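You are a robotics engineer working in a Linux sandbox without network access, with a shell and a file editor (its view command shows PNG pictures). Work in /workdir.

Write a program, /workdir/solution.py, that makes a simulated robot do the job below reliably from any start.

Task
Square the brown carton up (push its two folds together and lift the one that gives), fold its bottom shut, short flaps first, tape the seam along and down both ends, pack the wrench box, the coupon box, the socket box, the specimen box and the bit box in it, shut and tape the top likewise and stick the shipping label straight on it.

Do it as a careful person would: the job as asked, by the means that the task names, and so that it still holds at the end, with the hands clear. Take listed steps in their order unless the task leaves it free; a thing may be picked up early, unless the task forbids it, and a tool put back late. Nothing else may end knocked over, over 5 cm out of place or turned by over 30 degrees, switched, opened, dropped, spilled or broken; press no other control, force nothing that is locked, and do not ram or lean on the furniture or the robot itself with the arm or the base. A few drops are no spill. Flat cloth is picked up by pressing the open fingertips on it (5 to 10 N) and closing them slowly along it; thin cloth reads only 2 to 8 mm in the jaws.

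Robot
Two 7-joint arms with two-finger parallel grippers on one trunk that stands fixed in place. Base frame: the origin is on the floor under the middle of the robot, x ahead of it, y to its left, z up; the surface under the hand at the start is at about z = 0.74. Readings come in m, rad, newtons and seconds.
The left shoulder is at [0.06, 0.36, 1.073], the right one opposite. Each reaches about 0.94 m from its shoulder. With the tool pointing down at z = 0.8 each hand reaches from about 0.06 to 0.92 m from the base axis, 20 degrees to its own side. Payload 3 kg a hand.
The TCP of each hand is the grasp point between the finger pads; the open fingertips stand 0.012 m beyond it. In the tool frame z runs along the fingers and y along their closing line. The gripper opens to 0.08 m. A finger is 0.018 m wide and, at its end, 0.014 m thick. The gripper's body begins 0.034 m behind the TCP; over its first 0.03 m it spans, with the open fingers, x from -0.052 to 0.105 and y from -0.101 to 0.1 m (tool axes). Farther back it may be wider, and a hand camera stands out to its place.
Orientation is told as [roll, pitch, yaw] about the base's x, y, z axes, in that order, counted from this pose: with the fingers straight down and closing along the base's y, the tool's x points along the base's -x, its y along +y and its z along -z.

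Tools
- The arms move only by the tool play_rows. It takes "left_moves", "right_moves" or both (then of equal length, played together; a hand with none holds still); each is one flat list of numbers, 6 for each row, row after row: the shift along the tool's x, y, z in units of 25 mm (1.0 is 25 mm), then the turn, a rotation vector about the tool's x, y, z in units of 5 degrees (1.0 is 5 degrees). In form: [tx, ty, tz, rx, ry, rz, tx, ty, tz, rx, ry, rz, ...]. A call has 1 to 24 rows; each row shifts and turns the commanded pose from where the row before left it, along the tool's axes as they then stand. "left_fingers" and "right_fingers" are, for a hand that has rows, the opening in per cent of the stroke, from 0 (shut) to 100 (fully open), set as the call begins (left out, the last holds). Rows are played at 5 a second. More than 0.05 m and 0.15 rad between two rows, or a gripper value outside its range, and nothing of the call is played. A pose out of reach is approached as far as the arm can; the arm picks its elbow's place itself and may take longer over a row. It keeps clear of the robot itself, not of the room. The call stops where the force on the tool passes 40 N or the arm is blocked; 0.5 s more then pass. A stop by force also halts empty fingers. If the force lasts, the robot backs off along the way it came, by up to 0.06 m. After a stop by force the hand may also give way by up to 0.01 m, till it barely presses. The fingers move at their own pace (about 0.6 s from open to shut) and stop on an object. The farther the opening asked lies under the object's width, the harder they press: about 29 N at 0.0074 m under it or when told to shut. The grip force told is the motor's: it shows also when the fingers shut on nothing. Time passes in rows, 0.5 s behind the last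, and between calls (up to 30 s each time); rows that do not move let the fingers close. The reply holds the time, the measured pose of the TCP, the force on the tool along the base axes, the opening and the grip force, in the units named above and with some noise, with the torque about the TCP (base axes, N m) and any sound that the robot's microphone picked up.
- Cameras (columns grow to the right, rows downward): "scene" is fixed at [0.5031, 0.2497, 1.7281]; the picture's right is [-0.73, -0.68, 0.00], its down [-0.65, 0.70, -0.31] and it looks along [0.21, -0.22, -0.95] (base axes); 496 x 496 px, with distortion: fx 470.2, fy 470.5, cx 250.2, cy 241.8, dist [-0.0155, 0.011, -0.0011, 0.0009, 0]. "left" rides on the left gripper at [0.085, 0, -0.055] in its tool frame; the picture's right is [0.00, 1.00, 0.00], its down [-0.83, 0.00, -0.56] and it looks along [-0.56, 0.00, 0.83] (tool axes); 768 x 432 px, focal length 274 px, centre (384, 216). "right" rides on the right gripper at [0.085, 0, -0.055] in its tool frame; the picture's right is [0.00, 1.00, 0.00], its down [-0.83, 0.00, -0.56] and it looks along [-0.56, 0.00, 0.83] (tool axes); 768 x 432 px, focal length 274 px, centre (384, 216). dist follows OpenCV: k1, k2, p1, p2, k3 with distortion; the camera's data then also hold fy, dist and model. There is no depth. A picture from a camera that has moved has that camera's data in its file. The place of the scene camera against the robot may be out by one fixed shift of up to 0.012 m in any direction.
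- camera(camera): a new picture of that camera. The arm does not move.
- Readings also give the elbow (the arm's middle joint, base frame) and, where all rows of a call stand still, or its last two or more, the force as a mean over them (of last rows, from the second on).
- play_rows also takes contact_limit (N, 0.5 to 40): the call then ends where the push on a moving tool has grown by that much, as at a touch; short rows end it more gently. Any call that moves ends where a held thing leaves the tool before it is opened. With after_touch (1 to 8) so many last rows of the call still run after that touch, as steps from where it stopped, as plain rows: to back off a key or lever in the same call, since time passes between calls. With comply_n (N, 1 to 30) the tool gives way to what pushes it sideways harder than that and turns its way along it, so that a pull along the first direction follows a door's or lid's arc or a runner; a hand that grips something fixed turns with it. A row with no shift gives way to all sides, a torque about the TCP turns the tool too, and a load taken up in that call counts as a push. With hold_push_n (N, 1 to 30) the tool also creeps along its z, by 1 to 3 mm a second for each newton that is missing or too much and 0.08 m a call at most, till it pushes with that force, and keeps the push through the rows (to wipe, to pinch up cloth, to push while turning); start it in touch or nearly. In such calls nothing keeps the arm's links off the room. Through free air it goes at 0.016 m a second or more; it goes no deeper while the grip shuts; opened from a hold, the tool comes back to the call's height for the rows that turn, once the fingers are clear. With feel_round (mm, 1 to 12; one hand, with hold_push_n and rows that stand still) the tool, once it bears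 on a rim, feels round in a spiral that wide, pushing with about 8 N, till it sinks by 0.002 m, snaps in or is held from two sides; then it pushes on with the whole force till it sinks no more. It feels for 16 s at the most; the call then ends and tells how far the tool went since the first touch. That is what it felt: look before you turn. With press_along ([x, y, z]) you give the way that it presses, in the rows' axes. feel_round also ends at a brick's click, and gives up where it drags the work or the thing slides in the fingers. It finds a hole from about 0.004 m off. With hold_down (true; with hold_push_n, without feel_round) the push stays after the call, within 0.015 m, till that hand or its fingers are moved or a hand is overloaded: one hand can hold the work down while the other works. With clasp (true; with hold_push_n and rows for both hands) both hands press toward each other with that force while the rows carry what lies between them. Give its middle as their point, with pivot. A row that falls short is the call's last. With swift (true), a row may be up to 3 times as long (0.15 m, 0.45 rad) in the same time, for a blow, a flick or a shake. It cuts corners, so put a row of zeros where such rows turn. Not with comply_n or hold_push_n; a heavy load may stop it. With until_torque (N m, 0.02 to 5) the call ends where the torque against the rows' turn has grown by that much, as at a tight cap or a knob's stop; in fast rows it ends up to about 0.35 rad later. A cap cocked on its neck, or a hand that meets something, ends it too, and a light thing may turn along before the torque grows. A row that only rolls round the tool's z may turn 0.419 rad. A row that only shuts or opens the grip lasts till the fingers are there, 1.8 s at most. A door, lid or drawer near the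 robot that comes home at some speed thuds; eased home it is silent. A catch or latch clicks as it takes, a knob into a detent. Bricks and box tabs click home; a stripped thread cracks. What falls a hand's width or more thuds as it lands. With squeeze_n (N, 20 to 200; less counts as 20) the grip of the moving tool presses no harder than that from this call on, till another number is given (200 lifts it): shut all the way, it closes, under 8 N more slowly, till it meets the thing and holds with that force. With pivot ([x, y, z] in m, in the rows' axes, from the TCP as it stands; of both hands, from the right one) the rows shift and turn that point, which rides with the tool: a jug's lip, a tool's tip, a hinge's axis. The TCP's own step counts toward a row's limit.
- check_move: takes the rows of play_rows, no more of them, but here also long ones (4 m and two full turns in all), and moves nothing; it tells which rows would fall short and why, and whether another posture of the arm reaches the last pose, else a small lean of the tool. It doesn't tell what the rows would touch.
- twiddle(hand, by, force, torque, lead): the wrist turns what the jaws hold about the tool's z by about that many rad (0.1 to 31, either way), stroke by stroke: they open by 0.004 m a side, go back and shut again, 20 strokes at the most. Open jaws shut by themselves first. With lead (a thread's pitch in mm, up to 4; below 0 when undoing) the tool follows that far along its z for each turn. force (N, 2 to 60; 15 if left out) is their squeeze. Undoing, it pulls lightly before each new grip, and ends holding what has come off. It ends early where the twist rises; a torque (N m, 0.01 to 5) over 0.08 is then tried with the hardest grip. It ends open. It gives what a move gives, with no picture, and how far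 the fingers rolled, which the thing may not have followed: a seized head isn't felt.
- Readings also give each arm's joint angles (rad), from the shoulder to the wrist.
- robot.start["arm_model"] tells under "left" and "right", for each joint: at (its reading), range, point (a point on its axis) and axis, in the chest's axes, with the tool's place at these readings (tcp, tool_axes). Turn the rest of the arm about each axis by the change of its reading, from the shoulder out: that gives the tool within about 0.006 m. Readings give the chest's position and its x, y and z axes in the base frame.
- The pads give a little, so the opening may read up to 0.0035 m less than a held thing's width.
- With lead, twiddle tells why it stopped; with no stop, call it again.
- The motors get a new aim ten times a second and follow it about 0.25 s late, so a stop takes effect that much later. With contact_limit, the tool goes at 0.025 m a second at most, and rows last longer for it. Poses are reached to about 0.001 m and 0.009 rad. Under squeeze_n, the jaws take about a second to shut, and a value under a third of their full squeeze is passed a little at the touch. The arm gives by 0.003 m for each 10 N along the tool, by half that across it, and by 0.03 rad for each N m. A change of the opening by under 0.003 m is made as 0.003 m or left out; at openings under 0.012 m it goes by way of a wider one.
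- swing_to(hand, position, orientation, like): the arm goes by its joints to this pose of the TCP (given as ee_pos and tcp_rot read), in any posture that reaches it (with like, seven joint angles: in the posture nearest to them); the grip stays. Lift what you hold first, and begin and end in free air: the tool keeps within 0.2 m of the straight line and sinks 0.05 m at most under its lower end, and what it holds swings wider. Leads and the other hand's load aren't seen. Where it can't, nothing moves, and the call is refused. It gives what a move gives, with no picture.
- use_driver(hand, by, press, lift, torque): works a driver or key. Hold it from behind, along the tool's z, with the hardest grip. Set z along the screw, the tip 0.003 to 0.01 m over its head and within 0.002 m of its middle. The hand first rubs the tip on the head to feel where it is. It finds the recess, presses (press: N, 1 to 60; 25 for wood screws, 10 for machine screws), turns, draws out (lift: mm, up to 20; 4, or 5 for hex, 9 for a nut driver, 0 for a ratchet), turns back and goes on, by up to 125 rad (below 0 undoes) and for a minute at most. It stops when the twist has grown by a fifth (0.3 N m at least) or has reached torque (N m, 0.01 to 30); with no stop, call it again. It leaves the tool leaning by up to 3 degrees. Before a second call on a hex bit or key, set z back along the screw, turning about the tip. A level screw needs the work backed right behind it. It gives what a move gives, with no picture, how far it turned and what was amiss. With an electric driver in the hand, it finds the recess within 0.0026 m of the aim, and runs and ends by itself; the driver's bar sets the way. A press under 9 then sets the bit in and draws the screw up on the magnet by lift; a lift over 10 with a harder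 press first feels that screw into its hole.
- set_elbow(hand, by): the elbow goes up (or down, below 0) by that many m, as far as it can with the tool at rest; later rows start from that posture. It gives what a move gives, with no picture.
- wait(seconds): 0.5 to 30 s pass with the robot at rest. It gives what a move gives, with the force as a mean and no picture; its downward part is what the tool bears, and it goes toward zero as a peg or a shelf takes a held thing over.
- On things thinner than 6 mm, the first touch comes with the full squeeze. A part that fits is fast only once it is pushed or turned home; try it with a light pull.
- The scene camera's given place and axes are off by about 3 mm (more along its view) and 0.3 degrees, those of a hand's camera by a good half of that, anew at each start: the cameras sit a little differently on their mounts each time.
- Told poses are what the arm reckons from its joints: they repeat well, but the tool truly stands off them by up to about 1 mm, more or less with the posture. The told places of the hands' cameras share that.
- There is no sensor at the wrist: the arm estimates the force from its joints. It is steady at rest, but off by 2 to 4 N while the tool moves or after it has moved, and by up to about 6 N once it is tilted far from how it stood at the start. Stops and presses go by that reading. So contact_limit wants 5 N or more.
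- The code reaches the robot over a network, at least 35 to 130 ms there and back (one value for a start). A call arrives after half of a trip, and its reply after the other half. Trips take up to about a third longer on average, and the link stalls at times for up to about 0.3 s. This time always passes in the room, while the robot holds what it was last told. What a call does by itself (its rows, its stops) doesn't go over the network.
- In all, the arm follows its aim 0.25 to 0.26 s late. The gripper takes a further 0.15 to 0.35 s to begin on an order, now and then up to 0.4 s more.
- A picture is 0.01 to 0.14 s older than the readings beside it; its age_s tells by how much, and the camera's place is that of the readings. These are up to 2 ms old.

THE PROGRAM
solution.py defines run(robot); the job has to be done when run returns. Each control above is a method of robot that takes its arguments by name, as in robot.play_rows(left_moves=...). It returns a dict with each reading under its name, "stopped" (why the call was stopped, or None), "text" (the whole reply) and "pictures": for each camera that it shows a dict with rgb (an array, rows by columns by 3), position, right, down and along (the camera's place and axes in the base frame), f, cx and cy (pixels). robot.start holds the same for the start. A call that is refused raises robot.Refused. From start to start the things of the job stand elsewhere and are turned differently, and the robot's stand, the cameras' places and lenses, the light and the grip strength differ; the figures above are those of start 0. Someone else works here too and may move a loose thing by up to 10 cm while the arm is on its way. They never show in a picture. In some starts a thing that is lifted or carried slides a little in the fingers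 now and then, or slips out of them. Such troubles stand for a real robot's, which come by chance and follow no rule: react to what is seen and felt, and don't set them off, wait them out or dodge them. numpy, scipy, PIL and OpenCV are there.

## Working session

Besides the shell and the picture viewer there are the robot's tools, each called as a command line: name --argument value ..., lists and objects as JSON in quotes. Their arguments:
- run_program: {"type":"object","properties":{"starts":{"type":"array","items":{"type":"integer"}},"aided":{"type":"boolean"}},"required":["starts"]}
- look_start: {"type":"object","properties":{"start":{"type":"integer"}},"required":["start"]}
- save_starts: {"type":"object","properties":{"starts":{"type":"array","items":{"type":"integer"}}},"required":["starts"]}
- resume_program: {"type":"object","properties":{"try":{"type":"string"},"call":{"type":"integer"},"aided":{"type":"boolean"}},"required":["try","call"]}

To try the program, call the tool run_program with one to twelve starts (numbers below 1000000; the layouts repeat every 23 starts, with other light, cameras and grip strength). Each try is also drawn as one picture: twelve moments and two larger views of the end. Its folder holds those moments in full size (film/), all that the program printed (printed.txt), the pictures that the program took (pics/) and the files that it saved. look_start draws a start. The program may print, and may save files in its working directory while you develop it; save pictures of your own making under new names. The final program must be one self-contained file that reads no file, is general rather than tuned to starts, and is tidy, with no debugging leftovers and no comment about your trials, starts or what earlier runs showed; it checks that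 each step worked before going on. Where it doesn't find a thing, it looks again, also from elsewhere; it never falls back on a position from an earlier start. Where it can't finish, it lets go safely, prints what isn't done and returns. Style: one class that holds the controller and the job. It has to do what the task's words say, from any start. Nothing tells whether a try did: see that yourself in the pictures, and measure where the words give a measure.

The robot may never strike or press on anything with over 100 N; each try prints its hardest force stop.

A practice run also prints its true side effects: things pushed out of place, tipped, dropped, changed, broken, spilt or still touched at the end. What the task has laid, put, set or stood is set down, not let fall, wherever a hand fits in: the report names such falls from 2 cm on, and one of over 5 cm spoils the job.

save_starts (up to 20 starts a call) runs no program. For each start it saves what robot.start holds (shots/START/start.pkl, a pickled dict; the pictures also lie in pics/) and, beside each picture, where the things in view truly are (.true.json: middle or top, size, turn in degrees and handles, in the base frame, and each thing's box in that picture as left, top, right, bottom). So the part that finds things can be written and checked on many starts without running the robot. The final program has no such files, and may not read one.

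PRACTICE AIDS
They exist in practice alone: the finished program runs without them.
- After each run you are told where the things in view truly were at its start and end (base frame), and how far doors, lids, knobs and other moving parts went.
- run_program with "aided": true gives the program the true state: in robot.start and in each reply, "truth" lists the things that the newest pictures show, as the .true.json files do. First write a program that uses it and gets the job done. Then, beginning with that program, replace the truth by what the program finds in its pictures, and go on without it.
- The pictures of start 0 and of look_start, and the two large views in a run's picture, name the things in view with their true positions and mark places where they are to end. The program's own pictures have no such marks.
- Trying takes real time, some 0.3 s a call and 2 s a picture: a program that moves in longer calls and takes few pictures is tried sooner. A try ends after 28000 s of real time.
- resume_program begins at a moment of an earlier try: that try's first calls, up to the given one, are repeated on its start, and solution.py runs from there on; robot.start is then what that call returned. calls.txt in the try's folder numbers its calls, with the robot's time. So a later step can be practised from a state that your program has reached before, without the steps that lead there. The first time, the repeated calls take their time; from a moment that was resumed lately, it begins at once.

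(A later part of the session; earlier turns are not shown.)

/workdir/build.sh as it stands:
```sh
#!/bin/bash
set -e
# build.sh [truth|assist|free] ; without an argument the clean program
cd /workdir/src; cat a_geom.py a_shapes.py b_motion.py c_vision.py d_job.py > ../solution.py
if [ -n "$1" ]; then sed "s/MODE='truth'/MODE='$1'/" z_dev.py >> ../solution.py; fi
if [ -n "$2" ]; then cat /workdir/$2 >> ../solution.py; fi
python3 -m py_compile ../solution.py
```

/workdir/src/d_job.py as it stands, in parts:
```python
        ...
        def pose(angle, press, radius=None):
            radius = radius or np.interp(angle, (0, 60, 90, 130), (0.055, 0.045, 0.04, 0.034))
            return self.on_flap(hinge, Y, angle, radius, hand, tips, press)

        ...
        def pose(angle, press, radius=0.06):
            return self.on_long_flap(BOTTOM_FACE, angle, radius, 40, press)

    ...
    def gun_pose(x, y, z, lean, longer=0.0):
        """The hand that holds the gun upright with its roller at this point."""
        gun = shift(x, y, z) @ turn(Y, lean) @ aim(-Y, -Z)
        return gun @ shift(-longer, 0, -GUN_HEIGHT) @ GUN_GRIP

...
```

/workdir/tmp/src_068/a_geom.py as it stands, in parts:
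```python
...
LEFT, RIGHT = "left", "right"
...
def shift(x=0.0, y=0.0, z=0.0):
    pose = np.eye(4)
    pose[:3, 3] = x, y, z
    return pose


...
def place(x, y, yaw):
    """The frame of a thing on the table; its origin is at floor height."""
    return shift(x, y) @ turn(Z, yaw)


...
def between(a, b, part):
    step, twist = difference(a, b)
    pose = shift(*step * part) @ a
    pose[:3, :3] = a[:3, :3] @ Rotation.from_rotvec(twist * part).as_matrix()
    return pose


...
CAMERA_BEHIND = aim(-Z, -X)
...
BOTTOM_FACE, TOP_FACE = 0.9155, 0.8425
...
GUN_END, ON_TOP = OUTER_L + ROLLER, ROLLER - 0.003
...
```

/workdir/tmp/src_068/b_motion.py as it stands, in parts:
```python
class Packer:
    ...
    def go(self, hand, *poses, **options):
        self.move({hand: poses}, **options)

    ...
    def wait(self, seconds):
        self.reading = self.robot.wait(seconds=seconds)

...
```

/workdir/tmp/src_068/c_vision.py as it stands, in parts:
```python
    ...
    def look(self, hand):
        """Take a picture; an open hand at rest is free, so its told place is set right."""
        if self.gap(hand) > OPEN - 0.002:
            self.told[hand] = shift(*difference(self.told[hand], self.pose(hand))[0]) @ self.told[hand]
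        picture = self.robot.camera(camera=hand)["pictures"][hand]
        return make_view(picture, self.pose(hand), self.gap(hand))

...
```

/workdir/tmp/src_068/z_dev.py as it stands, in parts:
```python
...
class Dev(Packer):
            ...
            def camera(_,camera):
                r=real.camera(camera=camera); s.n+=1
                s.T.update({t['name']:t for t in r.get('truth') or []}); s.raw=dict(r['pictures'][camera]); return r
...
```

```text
truly, parts that move: brown carton back bottom flap turns from 90 (shut) to 0 (open) degrees: 0 at the start, -2.2 to 90.5 on the way, 90 at the end; brown carton back wall turns from 90 (shut) to 0 (open) degrees: 178 at the start, 45 to 178 on the way, 91.5 at the end; brown carton back top flap turns from 90 (shut) to 0 (open) degrees: 0 at the start, -142.4 to 90 on the way, 89.8 at the end; brown carton front bottom flap turns from 90 (shut) to 0 (open) degrees: 0 at the start, 0 to 90.5 on the way, 90 at the end; brown carton left bottom flap turns from 90 (shut) to 0 (open) degrees: 0 at the start, 0 to 154.3 on the way, 89.7 at the end; brown carton left wall turns from 90 (shut) to 0 (open) degrees: 2 at the start, 2 to 91.3 on the way, 88.5 at the end; brown carton front top flap turns from 90 (shut) to 0 (open) degrees: 0 at the start, -142.4 to 90 on the way, 90 at the end; brown carton left top flap turns from 90 (shut) to 0 (open) degrees: 0 at the start, 0 to 114 on the way, 89.7 at the end
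m [36 160] m [34 160] feel 2/3.5 feel 8/1.8 G42; wre f16 dip0 o0 y1; cou f6 dip0 o0 y88; soc f59 dip0 o0 y93; spe f11 dip0 o0 y94; bit f44 dip6 o0 y177; m [39 164] m [37 165] feel 2/2.8 feel 8/2.2 G42; 304 take_label:1323 label NOT FOUND [10 20 59]
308 touch:475 stopped in row 12 (right hand): the force on the tool changed by as much as was asked; the
label [40 84] [-3 37] -0.0; label [35 68] [-4 39] -1.4; The carton is packed, taped and labelled.

start 69: the program ran to its end; ended at 770 s after 342 calls; force stops 0; side effects: none; picture: runs/068_start69/film.png
truly, at the start (base frame, m): brown carton middle [0.681, -0.005, 0.742], turned -91.0 degrees; wrench box middle [0.759, 0.342, 0.751], turned -6.0 degrees; brown carton inside top [0.639, -0.004, 0.818], turned -91.0 degrees; coupon box middle [0.698, 0.168, 0.752], turned -103.0 degrees; socket box middle [0.621, 0.214, 0.756], turned -81.0 degrees; specimen box middle [0.769, 0.22, 0.755], turned -82.0 degrees; bit box middle [0.856, 0.149, 0.754], turned -96.0 degrees; shipping label middle [0.939, -0.351, 0.815], turned -96.0 degrees; brown carton back bottom flap middle [0.593, -0.154, 0.751], turned to 0.0 degrees (shut 90.0, open 0.0); brown carton back wall middle [0.679, -0.155, 0.751], turned to 178.0 degrees (shut 90.0, open 0.0); brown carton back top flap middle [0.766, -0.156, 0.751], turned to 0.0 degrees (shut 90.0, open 0.0); red tape gun middle [0.739, -0.422, 0.769], turned 26.0 degrees; brown carton left bottom flap middle [0.599, 0.026, 0.748], turned to 0.0 degrees (shut 90.0, open 0.0); brown carton front bottom flap middle [0.595, -0.004, 0.742], turned to 0.0 degrees (shut 90.0, open 0.0); brown carton left wall middle [0.682, 0.025, 0.748], turned to 2.0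 degrees (shut 90.0, open 0.0); brown carton front top flap middle [0.768, -0.006, 0.742], turned to 0.0 degrees (shut 90.0, open 0.0)
truly, at the end (base frame, m): brown carton middle [0.667, 0.016, 0.79], turned 0.0 degrees; shipping label middle [0.664, -0.025, 0.84], turned -90.0 degrees; brown carton back top flap middle [0.671, -0.1, 0.838], turned to 89.8 degrees (shut 90.0, open 0.0); brown carton front top flap middle [0.668, -0.023, 0.838], turned to 90.0 degrees (shut 90.0, open 0.0); brown carton back wall middle [0.671, -0.138, 0.79], turned to 91.1 degrees (shut 90.0, open 0.0); brown carton right top flap middle [0.738, -0.062, 0.834], turned to 89.7 degrees (shut 90.0, open 0.0); brown carton left top flap middle [0.6, -0.061, 0.834], turned to 89.7 degrees (shut 90.0, open 0.0); brown carton right wall middle [0.776, -0.061, 0.79], turned to 88.9 degrees (shut 90.0, open 0.0); brown carton left wall middle [0.562, -0.062, 0.79], turned to 88.9 degrees (shut 90.0, open 0.0); red tape gun middle [0.743, -0.424, 0.769], turned 25.0 degrees; label feeder middle [0.972, -0.354, 0.777], turned -96.0 degrees
truly, parts that move: brown carton back bottom flap turns from 90 (shut) to 0 (open) degrees: 0 at the start, -2.2 to 90.4 on the way, 90 at the end; brown carton back wall turns from 90 (shut) to 0 (open) degrees: 178 at the start, 45 to 178 on the way, 91.1 at the end; brown carton back top flap turns from 90 (shut) to 0 (open) degrees: 0 at the start, -140 to 90 on the way, 89.8 at the end; brown carton left bottom flap turns from 90 (shut) to 0 (open) degrees: 0 at the start, 0 to 154.2 on the way, 89.7 at the end; brown carton front bottom flap turns from 90 (shut) to 0 (open) degrees: 0 at the start, 0 to 90.4 on the way, 90 at the end; brown carton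 left wall turns from 90 (shut) to 0 (open) degrees: 2 at the start, 2 to 91.3 on the way, 88.9 at the end; brown carton front top flap turns from 90 (shut) to 0 (open) degrees: 0 at the start, -145.5 to 90 on the way, 90 at the end; brown carton left top flap turns from 90 (shut) to 0 (open) degrees: 0 at the start, 0 to 107.9 on the way, 89.7 at the end
m [36 162] m [36 163] feel 8/3.7 feel 2/2.1 G41; wre f26 dip0 o0 y174; soc f16 dip0 o0 y99; cou f18 dip0 o0 y77; soc f104 dip0 o0 y100; spe f38 dip0 o0 y98; bit f23 dip6 o0 y175; m [36 163] m [36 165] feel 8/4.2 feel 2/1.8 G40; 318 take_label:1323 label NOT FOUND [19 14 41]
322 touch:475 stopped in row 14 (right hand): the force on the tool changed by as much as was asked; the
label [36 90] [-5 37] 0.4; label [35 50] [-5 36] -0.4; The carton is packed, taped and labelled.

start 71: the program ran to its end; ended at 762 s after 339 calls; force stops 0; side effects: none; picture: runs/068_start71/film.png
truly, at the start (base frame, m): brown carton middle [0.676, -0.018, 0.742], turned -89.0 degrees; wrench box middle [0.793, 0.32, 0.751], turned -2.0 degrees; brown carton inside top [0.634, -0.019, 0.818], turned -89.0 degrees; coupon box middle [0.707, 0.199, 0.752], turned -85.0 degrees; socket box middle [0.605, 0.168, 0.756], turned -106.0 degrees; specimen box middle [0.782, 0.198, 0.755], turned -104.0 degrees; bit box middle [0.899, 0.223, 0.754], turned -78.0 degrees; shipping label middle [0.863, -0.309, 0.815], turned -90.0 degrees; brown carton back bottom flap middle [0.594, -0.17, 0.751], turned to 0.0 degrees (shut 90.0, open 0.0); brown carton back wall middle [0.68, -0.168, 0.751], turned to 178.0 degrees (shut 90.0, open 0.0); brown carton back top flap middle [0.766, -0.166, 0.751], turned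 to 0.0 degrees (shut 90.0, open 0.0); brown carton front bottom flap middle [0.59, -0.02, 0.742], turned to 0.0 degrees (shut 90.0, open 0.0); brown carton left bottom flap middle [0.593, 0.01, 0.748], turned to 0.0 degrees (shut 90.0, open 0.0); brown carton left wall middle [0.676, 0.012, 0.748], turned to 2.0 degrees (shut 90.0, open 0.0)
truly, at the end (base frame, m): brown carton middle [0.668, 0.017, 0.79], turned 3.0 degrees; shipping label middle [0.67, -0.02, 0.84], turned -87.0 degrees; brown carton back top flap middle [0.679, -0.098, 0.838], turned to 89.9 degrees (shut 90.0, open 0.0); brown carton front top flap middle [0.669, -0.021, 0.838], turned to 90.0 degrees (shut 90.0, open 0.0); brown carton back wall middle [0.681, -0.136, 0.79], turned to 92.6 degrees (shut 90.0, open 0.0); brown carton left top flap middle [0.606, -0.061, 0.834], turned to 89.7 degrees (shut 90.0, open 0.0); brown carton right top flap middle [0.743, -0.058, 0.834], turned to 89.7 degrees (shut 90.0, open 0.0); brown carton left wall middle [0.568, -0.065, 0.79], turned to 87.4 degrees (shut 90.0, open 0.0); brown carton right wall middle [0.781, -0.055, 0.79], turned to 87.4 degrees (shut 90.0, open 0.0); label feeder middle [0.896, -0.308, 0.777], turned -89.0 degrees; red tape gun middle [0.772, -0.5, 0.769], turned 5.0 degrees; leaflet middle [1.078, 0.019, 0.873], turned -83.0 degrees
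truly, parts that move: brown carton back bottom flap turns from 90 (shut) to 0 (open) degrees: 0 at the start, -2.2 to 90.4 on the way, 90 at the end; brown carton back wall turns from 90 (shut) to 0 (open) degrees: 178 at the start, 45 to 178 on the way, 92.6 at the end; brown carton back top flap turns from 90 (shut) to 0 (open) degrees: 0 at the start, -141.5 to 90.1 on the way, 89.9 at the end; brown carton front bottom flap turns from 90 (shut) to 0 (open) degrees: 0 at the start, 0 to 90.4 on the way, 90 at the end; brown carton left bottom flap turns from 90 (shut) to 0 (open) degrees: 0 at the start, 0 to 152.2 on the way, 89.7 at the end; brown carton left wall turns from 90 (shut) to 0 (open) degrees: 2 at the start, 2 to 91.3 on the way, 87.4 at the end; brown carton left top flap turns from 90 (shut) to 0 (open) degrees: 0 at the start, 0 to 114.3 on the way, 89.7 at the end; brown carton front top flap turns from 90 (shut) to 0 (open) degrees: 0 at the start, -143.1 to 90.1 on the way, 90 at the end
m [39 164] m [37 163] feel 2/3.8 feel 5/1.9 G45; wre f26 dip0 o0 y178; cou f8 dip5 o15 y95; @ 166 ['pack_box:1210', 'grip_box:1503', 'grip_box:1153'] Trouble in pack_box: the fingers missed the coupon box
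cou f39 dip0 o0 y96; soc f22 dip0 o0 y74; spe f36 dip0 o0 y77; bit f79 dip10 o0 y12; m [39 163] m [37 164] feel 2/3.7 feel 2/2.2 G45; 315 take_label:1323 label NOT FOUND [20 51 3]
319 touch:475 stopped in row 10 (right hand): the force on the tool changed by as much as was asked; the
label [37 70] [-2 37] -0.0; label [35 43] [-0 41] -0.0; The carton is packed, taped and labelled.
```

```bash
cd /workdir; for s in 47 50; do echo "== $s"; head -c 1800 runs/068_start$s/printed.txt; echo; done
```

```text
== 47
m [70 152] m [69 152] feel 2/5.9 feel 5/2.0 G31; wre f32 dip0 o0 y174; cou f6 dip0 o0 y96; soc f43 dip0 o0 y120; spe f34 dip0 o0 y87; bit f9 dip10 o15 y160; 208 lower_into_carton:1192 heard: thud stopped in row 24 (left hand): the held thing left the tool; the commanded pose is now the
@ 208 ['lower_into_carton:1192', 'go:459', 'move:422'] Trouble in lower_into_carton: the move was stopped: stopped in row 24 (left hand): the held thing left the tool; the commanded pose is now the measured one
bit f31 dip0 o0 y84; m [70 152] m [69 168] @ 264 ['start_strip:1028', 'fetch_gun:945'] Trouble in start_strip: the gun has slid in the fingers
G31; m [70 155] m [69 156] feel 2/4.2 feel 2/2.5 G31; 308 lay_gun_down:955 stopped in row 8 (right hand): the held thing left the tool; the commanded pose is now the
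@ 308 ['lay_gun_down:955', 'go:459', 'move:422'] Trouble in lay_gun_down: the move was stopped: stopped in row 8 (right hand): the held thing left the tool; the commanded pose is now the measured one
313 find_gun:915 gun NOT FOUND [13 58] [15 75] [11 1]
315 find_gun:915 gun NOT FOUND [11 49] [15 59] [11 0]
317 find_gun:915 gun NOT FOUND [12 43] [12 43] [19 4]
319 find_gun:915 gun NOT FOUND [13 46] [17 65] [9 1]
@ 319 ['take_gun:925', 'find_gun:915', 'search:567'] Trouble in take_gun: the tape gun is not to be seen
324 find_gun:915 gun NOT FOUND [13 58] [15 74] [14 0]
326 find_gun:915 gun NOT FOUND [12 45] [13 63] [11 0]
328 find_gun:915 gun NOT FOUND [12 40] [12 40] [20 4]
330 find_gun:915 gun NOT FOUND [13 46] [17 65] [10 1]
@ 330 ['take_gun:925', 'find_gun:915', 'search:567'] Trouble in take_gun: the tape gun is not to be seen
335 find_gun:915 gun NOT FOUND [12 59] [14 75] [12 0]
337 find_gun:915 gun NOT FOUND [13 44] [15 59] [11 2]
339 find_gun:915 gun NOT FOUND [12 45] [12 4
== 50
3 survey:648 bit ok [16 74] [16 74] [0.948 0.197] -88.6 err [80.5 32.0] -34.6d
m [36 160] 87 fetch_gun:941 stopped in row 15 (right hand): the held thing left the tool; the commanded pose is now th
@ 87 ['start_strip:1028', 'fetch_gun:941', 'go:459'] Trouble in start_strip: the move was stopped: stopped in row 15 (right hand): the held thing left the tool; the commanded pose is now the measured one
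G32; 89 find_gun:915 gun NOT FOUND [6 2] [16 0] [12 0]
91 find_gun:915 gun NOT FOUND [10 0] [10 2] [10 0]
93 find_gun:915 gun NOT FOUND [9 1] [5 19] [20 47]
95 find_gun:915 gun NOT FOUND [6 2] [9 1] [9 2]
@ 95 ['take_gun:925', 'find_gun:915', 'search:567'] Trouble in take_gun: the tape gun is not to be seen
100 find_gun:915 gun NOT FOUND [5 2] [12 0] [12 0]
102 find_gun:915 gun NOT FOUND [10 0] [13 0] [10 0]
104 find_gun:915 gun NOT FOUND [9 1] [6 15] [20 46]
106 find_gun:915 gun NOT FOUND [6 2] [10 1] [10 1]
@ 106 ['take_gun:925', 'find_gun:915', 'search:567'] Trouble in take_gun: the tape gun is not to be seen
111 find_gun:915 gun NOT FOUND [5 2] [12 0] [12 0]
113 find_gun:915 gun NOT FOUND [5 2] [11 2] [11 1]
115 find_gun:915 gun NOT FOUND [9 1] [4 19] [19 48]
117 find_gun:915 gun NOT FOUND [6 2] [9 1] [9 2]
@ 117 ['take_gun:925', 'find_gun:915', 'search:567'] Trouble in take_gun: the tape gun is not to be seen
122 find_gun:915 gun NOT FOUND [6 2] [12 0] [11 2]
124 find_gun:915 gun NOT FOUND [9 0] [11 2] [11 1]
126 find_gun:915 gun NOT FOUND [8 1] [4 19] [19 47]
128 find_gun:915 gun NOT FOUND [6 2] [9 1] [9 2]
@ 128 ['take_gun:925', 'find_gun:915', 'search:567'] Trouble in take_gun: the tape gun is not to be seen
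133 find_gun:915 gun NOT FOUND [6 2] [11 0] [11 0]
135 find_gun:915 gun NOT FOUND [9 0] [11 2] [10 0]
137 find_gun:915 gun NOT FOUND [9 1] [4 19] [19 49]
139 find
```

```bash
cd /workdir && cat dev/log.sh; cat tmp/s1.py; dev/log.sh 068_start47 300 314 | cut -c1-200; echo; dev/log.sh 068_start50 80 90 | cut -c1-200; ls runs/068_start50 runs/068_start50/film | head -80
```

```text
#!/bin/bash
# log.sh RUN|last [from [to]] : compact log
d=$(ls -d /workdir/runs/${1/last/}* | tail -1)
awk -v a=${2:-0} -v b=${3:-9999} '$1>=a && $1<=b' $d/log.txt | sed -E 's/ q\[[^]]*\]//g; s/(back|front|left|right)\.[bt]:-?0 ?//g' | cut -c1-200
import sys,glob; sys.path.insert(0,'/workdir/dev')
from recs import *
ims=[]
for a in sys.argv[3:]:
    d,n=a.split(':')
    for k in n.split(','):
        f=glob.glob(f'runs/{d}*/look_{int(k):03d}_*')[0]; v=load(f)['views'][0]
        ims.append(tag(cv2.resize(v['rgb'][::-1,::-1],None,fx=float(sys.argv[2]),fy=float(sys.argv[2]),interpolation=cv2.INTER_AREA),a.split(':')[0]+' '+k))
sheet(ims,int(sys.argv[1]))
300 finish_strip:1051 688s r e[1.7 1.1 2.3] F[-0 -1 -3] g21.8/31
301 finish_strip:1051 689s r e[-0.8 1.3 1.7] F[-8 -2 -2] g21.8/31 heard: rip
302 finish_strip:1052 692s r e[-1.3 1.1 1.9] F[-7 0 -2] g22.1/31 heard: rip, snap, rip
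303 finish_strip:1053 697s r e[1.4 0.5 2.9] F[-1 -1 -4] g22.1/30 heard: snap
304 tape_seam:1074 698s l e[-0.2 0.9 -3.8] F[-2 -0 2] g79.6/0
305 tape_seam:1075 699s l e[-0.2 0.7 -2.4] F[-2 1 3] g79.6/0
306 lay_gun_down:951 702s r e[1.2 -0.1 1.1] F[-2 0 -3] g21.8/31
307 lay_gun_down:954 706s r e[0.9 0.3 0.9] F[1 1 -2] g21.8/31
308 lay_gun_down:955 708s r e[0.7 0.1 31.3] F[-0 1 3] g0.0/2 stopped in row 8 (right hand): the held thing left the tool; the commanded pose is now the measured one
309 withdraw:490 710s r e[-0.4 0.2 0.0] F[0 0 0] g15.0/0
310 withdraw:491 711s r e[-0.9 0.2 -0.5] F[1 1 1] g15.0/0
311 withdraw:492 712s r e[0.8 0.6 -0.3] F[2 0 0] g15.0/0
312 find_gun:913 714s r e[0.1 -0.3 0.1] F[0 0 1] g79.9/0
313 find_gun:915 look right
313 find_gun:915 gun NOT FOUND [13 58] [15 75] [11 1] 
314 find_gun:915 734s r e[0.1 0.5 -0.6] F[1 1 2] g79.9/0

80 find_gun:913 188s r e[0.1 -0.1 0.3] F[-1 -1 -0] g80.0/0
81 find_gun:915 look right
81 find_gun:915 gun ok [28 82] [0.927 -0.584] -7.5 moved [2 0] err [-1.2 -3.7] -0.5d 
82 take_gun:927 192s r e[-0.3 -0.2 0.2] F[0 -2 1] g60.0/0
83 take_gun:928 195s r e[-0.2 -0.5 0.0] F[-0 -1 -1] g60.0/0
84 take_gun:929 198s r e[-0.4 -0.8 0.3] F[-0 0 0] g21.8/42
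85 take_gun:934 look right
86 take_gun:935 202s r e[0.5 -0.4 0.0] F[-1 -2 -4] g21.8/42
87 fetch_gun:941 206s r e[-149.4 -238.8 10.6] F[-2 -2 -5] g0.0/32 stopped in row 15 (right hand): the held thing left the tool; the commanded pose is now the measured one
88 find_gun:913 211s r e[-0.7 -0.2 -0.4] F[-1 -2 1] g79.8/0
89 find_gun:915 look right
89 find_gun:915 gun NOT FOUND [6 2] [16 0] [12 0] 
90 find_gun:915 233s r e[-0.9 -0.1 0.2] F[-0 0 -0] g79.8/0
runs/068_start50:
calls.txt
film
film.png
log.txt
look_002_survey.pkl
look_003_survey.pkl
look_005_drag_flat.pkl
look_006_drag_flat.pkl
look_013_raise_walls.pkl
look_014_raise_walls.pkl
look_030_work_carton.pkl
look_031_work_carton.pkl
look_042_work_carton.pkl
look_043_work_carton.pkl
look_052_work_carton.pkl
look_053_work_carton.pkl
look_064_turn_lengthwise.pkl
look_065_turn_lengthwise.pkl
look_072_work_carton.pkl
look_073_work_carton.pkl
look_078_tape_seam.pkl
look_079_tape_seam.pkl
look_081_find_gun.pkl
look_085_take_gun.pkl
look_089_find_gun.pkl
look_091_find_gun.pkl
look_093_find_gun.pkl
look_095_find_gun.pkl
look_100_find_gun.pkl
look_102_find_gun.pkl
look_104_find_gun.pkl
look_106_find_gun.pkl
look_111_find_gun.pkl
look_113_find_gun.pkl
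look_115_find_gun.pkl
look_117_find_gun.pkl
look_122_find_gun.pkl
look_124_find_gun.pkl
look_126_find_gun.pkl
look_128_find_gun.pkl
look_133_find_gun.pkl
look_135_find_gun.pkl
look_137_find_gun.pkl
look_139_find_gun.pkl
look_144_find_gun.pkl
look_146_find_gun.pkl
look_148_find_gun.pkl
look_150_find_gun.pkl
look_158_find_gun.pkl
look_160_find_gun.pkl
look_162_find_gun.pkl
look_164_find_gun.pkl
look_169_find_gun.pkl
look_171_find_gun.pkl
look_173_find_gun.pkl
look_175_find_gun.pkl
look_180_find_gun.pkl
look_182_find_gun.pkl
look_184_find_gun.pkl
look_186_find_gun.pkl
look_191_find_gun.pkl
look_193_find_gun.pkl
look_195_find_gun.pkl
look_197_find_gun.pkl
look_202_find_gun.pkl
look_204_find_gun.pkl
look_206_find_gun.pkl
look_208_find_gun.pkl
look_213_find_gun.pkl
look_215_find_gun.pkl
look_217_find_gun.pkl
look_219_find_gun.pkl
pics
printed.txt
solution.py

runs/068_start50/film:
00_0s.png
01_31s.png
```

View /workdir/runs/068_start50/film.png

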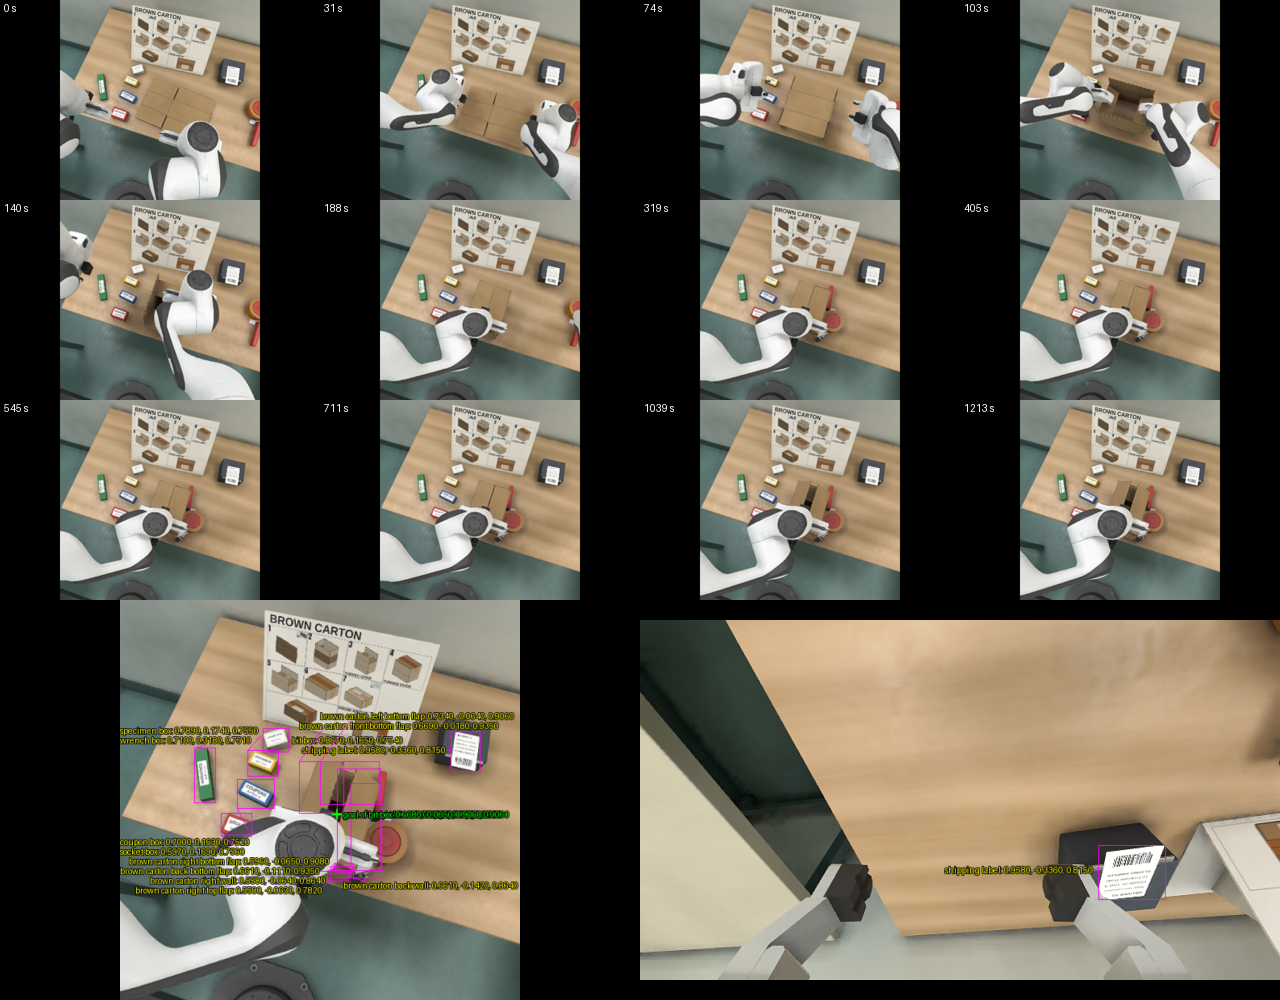

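```bash
cd /workdir && python3 tmp/s1.py 2 0.9 068_start47:313,315,317,319 068_start50:89,93
```

```text
(no output)
```

View /workdir/tmp/m.png

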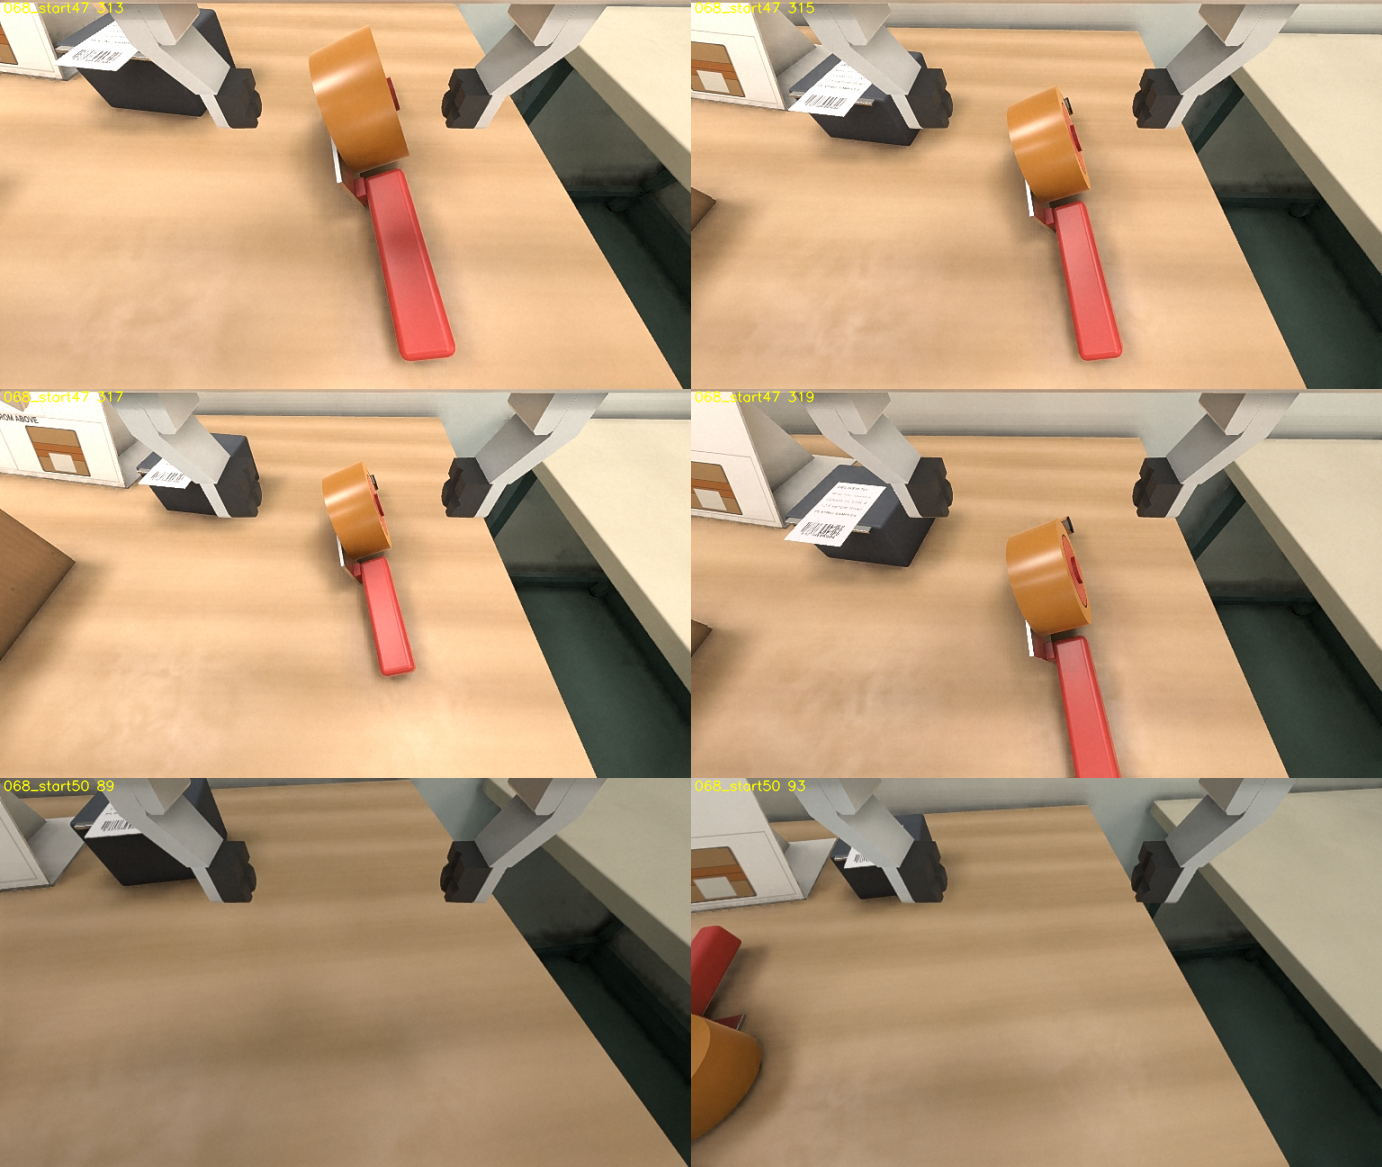

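```bash
cd /workdir && for d in runs/068_start*; do echo -n "$d "; grep -E "^[0-9]+ take_gun:935" $d/log.txt | cut -d' ' -f1 | tr '\n' ' '; grep -E "tape_seam:1066 carton ok" $d/log.txt | head -1 | cut -c1-90; done; cat dev/recs.py; sed -n 84,88p runs/068_start50/calls.txt | cut -c1-150
```

```text
runs/068_start28 86 262 79 tape_seam:1066 carton ok [20] [0.676 -0.069] -3.3 moved [-0 -1] err [2.0 -1.3] -1.2d ba
runs/068_start30 86 250 79 tape_seam:1066 carton ok [17] [0.674 -0.060] -2.6 moved [-1 2] err [0.7 3.5] -1.2d back
runs/068_start32 86 265 79 tape_seam:1066 carton ok [20] [0.677 -0.074] -3.3 moved [3 -3] err [0.4 -4.3] -1.4d bac
runs/068_start35 86 250 79 tape_seam:1066 carton ok [18] [0.674 -0.070] -3.1 moved [0 -1] err [-0.9 -0.7] -0.8d ba
runs/068_start46 86 276 79 tape_seam:1066 carton ok [19] [0.676 -0.064] -3.5 moved [-1 -1] err [0.8 1.0] -1.2d bac
runs/068_start47 86 261 282 79 tape_seam:1066 carton ok [21] [0.673 -0.067] -1.8 moved [-1 -1] err [1.1 -0.6] -0.1d ba
runs/068_start49 86 272 79 tape_seam:1066 carton ok [18] [0.673 -0.066] -3.1 moved [-1 -4] err [0.4 -0.5] -1.0d ba
runs/068_start50 86 79 tape_seam:1066 carton ok [18] [0.669 -0.068] -2.2 moved [0 -3] err [-0.2 -0.0] 0.5d bac
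runs/068_start53 86 266 79 tape_seam:1066 carton ok [18] [0.672 -0.067] -1.5 moved [2 -4] err [0.7 -1.2] 0.3d back
runs/068_start54 86 274 79 tape_seam:1066 carton ok [17] [0.675 -0.062] -0.4 moved [1 -2] err [2.7 0.6] 1.0d back.
runs/068_start69 86 264 79 tape_seam:1066 carton ok [20] [0.673 -0.060] -2.6 moved [2 1] err [2.3 3.6] 0.1d back.b
runs/068_start71 86 263 79 tape_seam:1066 carton ok [19] [0.674 -0.062] -2.6 moved [-2 -2] err [-0.5 -0.0] -0.5d b
import pickle,glob,cv2,numpy as np
def load(f):
    r=pickle.load(open(f,'rb')); r['file']=f
    for v in r['views']: v['rgb']=cv2.imdecode(v['rgb'],cv2.IMREAD_UNCHANGED)
    return r
def sheet(ims,cols,out='/workdir/tmp/m.png'):
    rows=[ims[i:i+cols] for i in range(0,len(ims),cols)]
    W=np.zeros((sum(max(i.shape[0] for i in r) for r in rows),max(sum(i.shape[1] for i in r) for r in rows),3),np.uint8); y=0
    for r in rows:
        x=0
        for i in r: W[y:y+i.shape[0],x:x+i.shape[1]]=i; x+=i.shape[1]
        y+=max(i.shape[0] for i in r)
    cv2.imwrite(out,W[...,::-1])
def tag(im,t):
    im=np.ascontiguousarray(im); cv2.putText(im,t,(3,12),cv2.FONT_HERSHEY_SIMPLEX,0.45,(255,255,0),1,cv2.LINE_AA); return im
import sys; sys.path.insert(0,'/workdir')
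import solution as S
def views(r): return [{**S.make_view(v,v['hand'],v['gap']),'rgb':v['rgb']} for v in r['views']]
def draw(v,items,sc=1,crop=False,edges=False):
    im=v['rgb'].copy() if not edges else np.repeat(v['edges'].max(0)[...,None],3,2)
    im=np.where(v['free'][...,None]>0,im,im//2).astype(np.uint8)
    im=cv2.resize(im,None,fx=sc,fy=sc,interpolation=cv2.INTER_CUBIC if sc>1 else cv2.INTER_AREA); U=[]
    for shape,pose,col in items:
        p,_=S.outline(shape,S.apply(np.linalg.inv(pose),v['eye']))
        u=(S.project(v,S.apply(pose,p))+.5)*sc-.5; U.append(u)
        for a in u:
            if np.abs(a).max()<5000: cv2.circle(im,tuple(np.rint(a*16).astype(int).tolist()),14,col,-1,cv2.LINE_AA,4)
    if crop:
        U=np.vstack(U); lo=np.clip(U.min(0)-25,0,np.array(im.shape[1::-1])-40).astype(int); hi=np.maximum(U.max(0)+25,40).astype(int); im=im[lo[1]:hi[1],lo[0]:hi[0]]
    return np.ascontiguousarray(im[::-1,::-1])
84 197.8 s play_rows
85 197.9 s camera
86 202.1 s play_rows
87 206.1 s play_rows
88 210.6 s play_rows
```

```bash
cd /workdir && cat > tmp/x2.py <<'E'

def run(robot):
    s=Dev(robot); s.carton=place(0.674,-0.066,-2); face=BOTTOM_FACE
    way=[s.told[RIGHT], s.gun_pose(0.64, -0.3, face + 0.06, 0),
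         s.carton @ s.gun_pose(GUN_END - 0.03, -0.14, face + 0.05, -3),
         s.carton @ s.gun_pose(GUN_END + 0.014, 0, face + 0.03, -6)]
    f=(robot.start['clock']*7.31)%2.6+0.15; k=int(f); print('fraction',f)
    s.go(RIGHT,*way[1:k+1],between(way[k],way[k+1],f-k))
    s.robot.play_rows(right_moves=[0.]*18,right_fingers=100.); s.wait(2); s.told[RIGHT]=s.pose(RIGHT)
    s.go(RIGHT,s.told[RIGHT]@shift(z=-0.08))
    s.go(RIGHT,shift(0.56,-0.4,1.08)@CAMERA_BEHIND,settle=2); s.look(RIGHT)
    r=robot.camera(camera='scene'); cv2.imwrite('scene.png',r['pictures']['scene']['rgb'][...,::-1])
    print([t for t in r.get('truth',[]) if 'gun' in t['name']])
E
./build.sh dev tmp/x2.py
```

```text
(no output)
```

resume_program --try "068_start50" --call 86 --aided true

```text
start 50: the program ran to its end; ended at 216 s after 7 calls; force stops 0; side effects: sp carton back bottom is still touched; sp carton front bottom is still touched; picture: runs/069_start50/film.png
truly, at the start (base frame, m): brown carton middle [0.717, -0.027, 0.742], turned -96.0 degrees; wrench box middle [0.71, 0.318, 0.751], turned 29.0 degrees; brown carton inside top [0.675, -0.023, 0.818], turned -96.0 degrees; coupon box middle [0.7, 0.163, 0.752], turned -99.0 degrees; socket box middle [0.597, 0.169, 0.756], turned -92.0 degrees; specimen box middle [0.789, 0.174, 0.755], turned -96.0 degrees; bit box middle [0.867, 0.165, 0.754], turned -54.0 degrees; shipping label middle [0.958, -0.336, 0.815], turned -86.0 degrees; brown carton back bottom flap middle [0.615, -0.167, 0.751], turned to 0.0 degrees (shut 90.0, open 0.0); brown carton back wall middle [0.701, -0.176, 0.751], turned to 178.0 degrees (shut 90.0, open 0.0); brown carton front bottom flap middle [0.631,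 -0.018, 0.742], turned to 0.0 degrees (shut 90.0, open 0.0); brown carton left bottom flap middle [0.638, 0.011, 0.748], turned to 0.0 degrees (shut 90.0, open 0.0); brown carton back top flap middle [0.787, -0.185, 0.751], turned to 0.0 degrees (shut 90.0, open 0.0); brown carton left wall middle [0.72, 0.003, 0.748], turned to 2.0 degrees (shut 90.0, open 0.0); brown carton front top flap middle [0.803, -0.036, 0.742], turned to 0.0 degrees (shut 90.0, open 0.0); brown carton left top flap middle [0.802, -0.006, 0.748], turned to 0.0 degrees (shut 90.0, open 0.0)
truly, at the end (base frame, m): brown carton middle [0.675, 0.009, 0.864], turned 178.0 degrees; wrench box middle [0.71, 0.318, 0.751], turned 29.0 degrees; brown carton inside top [0.673, -0.068, 0.906], turned 178.0 degrees; coupon box middle [0.7, 0.163, 0.752], turned -99.0 degrees; socket box middle [0.597, 0.169, 0.756], turned -92.0 degrees; specimen box middle [0.789, 0.174, 0.755], turned -96.0 degrees; bit box middle [0.867, 0.165, 0.754], turned -54.0 degrees; shipping label middle [0.958, -0.336, 0.815], turned -86.0 degrees; brown carton right bottom flap middle [0.601, -0.067, 0.907], turned to 91.1 degrees (shut 90.0, open 0.0); brown carton right wall middle [0.563, -0.064, 0.864], turned to 87.7 degrees (shut 90.0, open 0.0); brown carton back bottom flap middle [0.666, -0.106, 0.912], turned to 89.7 degrees (shut 90.0, open 0.0); brown carton front bottom flap middle [0.674, -0.029, 0.912], turned to 89.7 degrees (shut 90.0, open 0.0); brown carton back wall middle [0.665, -0.144, 0.864], turned to 92.3 degrees (shut 90.0, open 0.0); brown carton left bottom flap middle [0.739, -0.068, 0.906], turned to 93.3 degrees (shut 90.0, open 0.0); brown carton right top flap middle [0.563, -0.064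, 0.781], turned to -0.0 degrees (shut 90.0, open 0.0); brown carton front top flap middle [0.675, 0.008, 0.778], turned to 1.1 degrees (shut 90.0, open 0.0)
truly, parts that move: brown carton back bottom flap turns from 90 (shut) to 0 (open) degrees: 0 at the start, -2.2 to 89.7 on the way, 89.7 at the end; brown carton back wall turns from 90 (shut) to 0 (open) degrees: 178 at the start, 45 to 178 on the way, 92.3 at the end; brown carton front bottom flap turns from 90 (shut) to 0 (open) degrees: 0 at the start, 0 to 89.8 on the way, 89.7 at the end; brown carton left bottom flap turns from 90 (shut) to 0 (open) degrees: 0 at the start, 0 to 154.5 on the way, 93.3 at the end; brown carton back top flap turns from 90 (shut) to 0 (open) degrees: 0 at the start, 0 to 3.3 on the way, 1.3 at the end; brown carton left wall turns from 90 (shut) to 0 (open) degrees: 2 at the start, 2 to 135 on the way, 87.7 at the end; brown carton front top flap turns from 90 (shut) to 0 (open) degrees: 0 at the start, 0 to 1.2 on the way, 1.1 at the end; brown carton left top flap turns from 90 (shut) to 0 (open) degrees: 0 at the start, 0 to 0 on the way, -0 at the end
fraction 0.700999999999835
[]
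```

resume_program --try "068_start46" --call 86

```text
start 46: the program ran to its end; ended at 212 s after 7 calls; force stops 0; side effects: sp carton back bottom is still touched; sp carton front bottom is still touched; picture: runs/070_start46/film.png
truly, at the start (base frame, m): brown carton middle [0.681, -0.005, 0.742], turned -91.0 degrees; wrench box middle [0.759, 0.342, 0.751], turned -6.0 degrees; brown carton inside top [0.639, -0.004, 0.818], turned -91.0 degrees; coupon box middle [0.698, 0.168, 0.752], turned -103.0 degrees; socket box middle [0.621, 0.214, 0.756], turned -81.0 degrees; specimen box middle [0.769, 0.22, 0.755], turned -82.0 degrees; bit box middle [0.856, 0.149, 0.754], turned -96.0 degrees; shipping label middle [0.939, -0.351, 0.815], turned -96.0 degrees; brown carton back bottom flap middle [0.593, -0.154, 0.751], turned to 0.0 degrees (shut 90.0, open 0.0); brown carton back wall middle [0.679, -0.155, 0.751], turned to 178.0 degrees (shut 90.0, open 0.0); brown carton back top flap middle [0.766, -0.156, 0.751], turned to 0.0 degrees (shut 90.0, open 0.0); brown carton left bottom flap middle [0.599, 0.026, 0.748], turned to 0.0 degrees (shut 90.0, open 0.0); red tape gun middle [0.739, -0.422, 0.769], turned 26.0 degrees; brown carton front bottom flap middle [0.595, -0.004, 0.742], turned to 0.0 degrees (shut 90.0, open 0.0); brown carton left wall middle [0.682, 0.025, 0.748], turned to 2.0 degrees (shut 90.0, open 0.0); brown carton front top flap middle [0.768, -0.006, 0.742], turned to 0.0 degrees (shut 90.0, open 0.0)
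truly, at the end (base frame, m): brown carton middle [0.681, 0.013, 0.864], turned 179.0 degrees; wrench box middle [0.759, 0.342, 0.751], turned -6.0 degrees; brown carton inside top [0.679, -0.064, 0.906], turned 179.0 degrees; coupon box middle [0.698, 0.168, 0.752], turned -103.0 degrees; socket box middle [0.621, 0.214, 0.756], turned -81.0 degrees; specimen box middle [0.769, 0.22, 0.755], turned -82.0 degrees; bit box middle [0.856, 0.149, 0.754], turned -96.0 degrees; shipping label middle [0.939, -0.351, 0.815], turned -96.0 degrees; brown carton right bottom flap middle [0.607, -0.063, 0.907], turned to 91.6 degrees (shut 90.0, open 0.0); brown carton back bottom flap middle [0.673, -0.102, 0.913], turned to 89.0 degrees (shut 90.0, open 0.0); brown carton right wall middle [0.569, -0.061, 0.864], turned to 87.9 degrees (shut 90.0, open 0.0); brown carton front bottom flap middle [0.68, -0.025, 0.913], turned to 88.9 degrees (shut 90.0, open 0.0); brown carton back wall middle [0.672, -0.141, 0.864], turned to 92.1 degrees (shut 90.0, open 0.0); brown carton left bottom flap middle [0.745, -0.064, 0.907], turned to 92.5 degrees (shut 90.0, open 0.0); brown carton right top flap middle [0.569, -0.061, 0.781], turned to -0.0 degrees (shut 90.0, open 0.0); brown carton back top flap middle [0.672, -0.14, 0.778], turned to 1.3 degrees (shut 90.0, open 0.0)
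truly, parts that move: brown carton back bottom flap turns from 90 (shut) to 0 (open) degrees: 0 at the start, -2.2 to 89.1 on the way, 89 at the end; brown carton back wall turns from 90 (shut) to 0 (open) degrees: 178 at the start, 45 to 178 on the way, 92.1 at the end; brown carton back top flap turns from 90 (shut) to 0 (open) degrees: 0 at the start, 0 to 6.9 on the way, 1.3 at the end; brown carton left bottom flap turns from 90 (shut) to 0 (open) degrees: 0 at the start, 0 to 153.2 on the way, 92.5 at the end; brown carton front bottom flap turns from 90 (shut) to 0 (open) degrees: 0 at the start, 0 to 89.2 on the way, 88.9 at the end; brown carton left wall turns from 90 (shut) to 0 (open) degrees: 2 at the start, 2 to 135 on the way, 87.9 at the end; brown carton front top flap turns from 90 (shut) to 0 (open) degrees: 0 at the start, 0 to 0.7 on the way, 0.6 at the end; brown carton left top flap turns from 90 (shut) to 0 (open) degrees: 0 at the start, 0 to 0 on the way, -0 at the end
fraction 0.6259999999997446
[]
```

resume_program --try "068_start54" --call 86

```text
start 54: the program ran to its end; ended at 212 s after 7 calls; force stops 0; side effects: sp carton back bottom is still touched; sp carton front bottom is still touched; picture: runs/071_start54/film.png
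truly, at the start (base frame, m): brown carton middle [0.752, -0.014, 0.742], turned -92.0 degrees; wrench box middle [0.783, 0.326, 0.751], turned 4.0 degrees; brown carton inside top [0.71, -0.013, 0.818], turned -92.0 degrees; coupon box middle [0.72, 0.206, 0.752], turned -85.0 degrees; socket box middle [0.625, 0.268, 0.756], turned -79.0 degrees; specimen box middle [0.816, 0.222, 0.755], turned -81.0 degrees; bit box middle [0.883, 0.13, 0.754], turned -111.0 degrees; shipping label middle [0.843, -0.338, 0.815], turned -85.0 degrees; brown carton back bottom flap middle [0.66, -0.161, 0.751], turned to 0.0 degrees (shut 90.0, open 0.0); brown carton back wall middle [0.746, -0.164, 0.751], turned to 178.0 degrees (shut 90.0, open 0.0); brown carton left bottom flap middle [0.671, 0.019, 0.748], turned to 0.0 degrees (shut 90.0, open 0.0); brown carton back top flap middle [0.833, -0.167, 0.751], turned to 0.0 degrees (shut 90.0, open 0.0); label feeder middle [0.876, -0.335, 0.777], turned -85.0 degrees; brown carton left wall middle [0.753, 0.016, 0.748], turned to 2.0 degrees (shut 90.0, open 0.0); brown carton front bottom flap middle [0.666, -0.011, 0.742], turned to 0.0 degrees (shut 90.0, open 0.0); red tape gun middle [0.748, -0.513, 0.769], turned 3.0 degrees
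truly, at the end (base frame, m): brown carton middle [0.668, 0.025, 0.864], turned -173.0 degrees; wrench box middle [0.783, 0.326, 0.751], turned 4.0 degrees; brown carton inside top [0.677, -0.051, 0.906], turned -173.0 degrees; coupon box middle [0.72, 0.206, 0.752], turned -85.0 degrees; socket box middle [0.625, 0.268, 0.756], turned -79.0 degrees; specimen box middle [0.816, 0.222, 0.755], turned -81.0 degrees; bit box middle [0.883, 0.13, 0.754], turned -111.0 degrees; shipping label middle [0.843, -0.338, 0.815], turned -85.0 degrees; brown carton right bottom flap middle [0.606, -0.061, 0.907], turned to 91.4 degrees (shut 90.0, open 0.0); brown carton back bottom flap middle [0.675, -0.09, 0.913], turned to 88.7 degrees (shut 90.0, open 0.0); brown carton right wall middle [0.568, -0.065, 0.864], turned to 87.4 degrees (shut 90.0, open 0.0); brown carton front bottom flap middle [0.672, -0.013, 0.913], turned to 88.6 degrees (shut 90.0, open 0.0); brown carton back wall middle [0.68, -0.128, 0.864], turned to 92.6 degrees (shut 90.0, open 0.0); brown carton left bottom flap middle [0.742, -0.042, 0.908], turned to 90.7 degrees (shut 90.0, open 0.0); brown carton right top flap middle [0.568, -0.064, 0.781], turned to -0.0 degrees (shut 90.0, open 0.0); brown carton back top flap middle [0.68, -0.128, 0.778], turned to 1.0 degrees (shut 90.0, open 0.0)
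truly, parts that move: brown carton back bottom flap turns from 90 (shut) to 0 (open) degrees: 0 at the start, -2.2 to 89.2 on the way, 88.7 at the end; brown carton back wall turns from 90 (shut) to 0 (open) degrees: 178 at the start, 45 to 178 on the way, 92.6 at the end; brown carton left bottom flap turns from 90 (shut) to 0 (open) degrees: 0 at the start, 0 to 150.1 on the way, 90.7 at the end; brown carton back top flap turns from 90 (shut) to 0 (open) degrees: 0 at the start, 0 to 2.8 on the way, 1 at the end; brown carton left wall turns from 90 (shut) to 0 (open) degrees: 2 at the start, 2 to 135 on the way, 87.4 at the end; brown carton front bottom flap turns from 90 (shut) to 0 (open) degrees: 0 at the start, 0 to 88.8 on the way, 88.6 at the end; brown carton left top flap turns from 90 (shut) to 0 (open) degrees: 0 at the start, 0 to 0 on the way, -0 at the end; brown carton front top flap turns from 90 (shut) to 0 (open) degrees: 0 at the start, 0 to 1.4 on the way, 0.7 at the end
fraction 0.5429999999999336
[]
```

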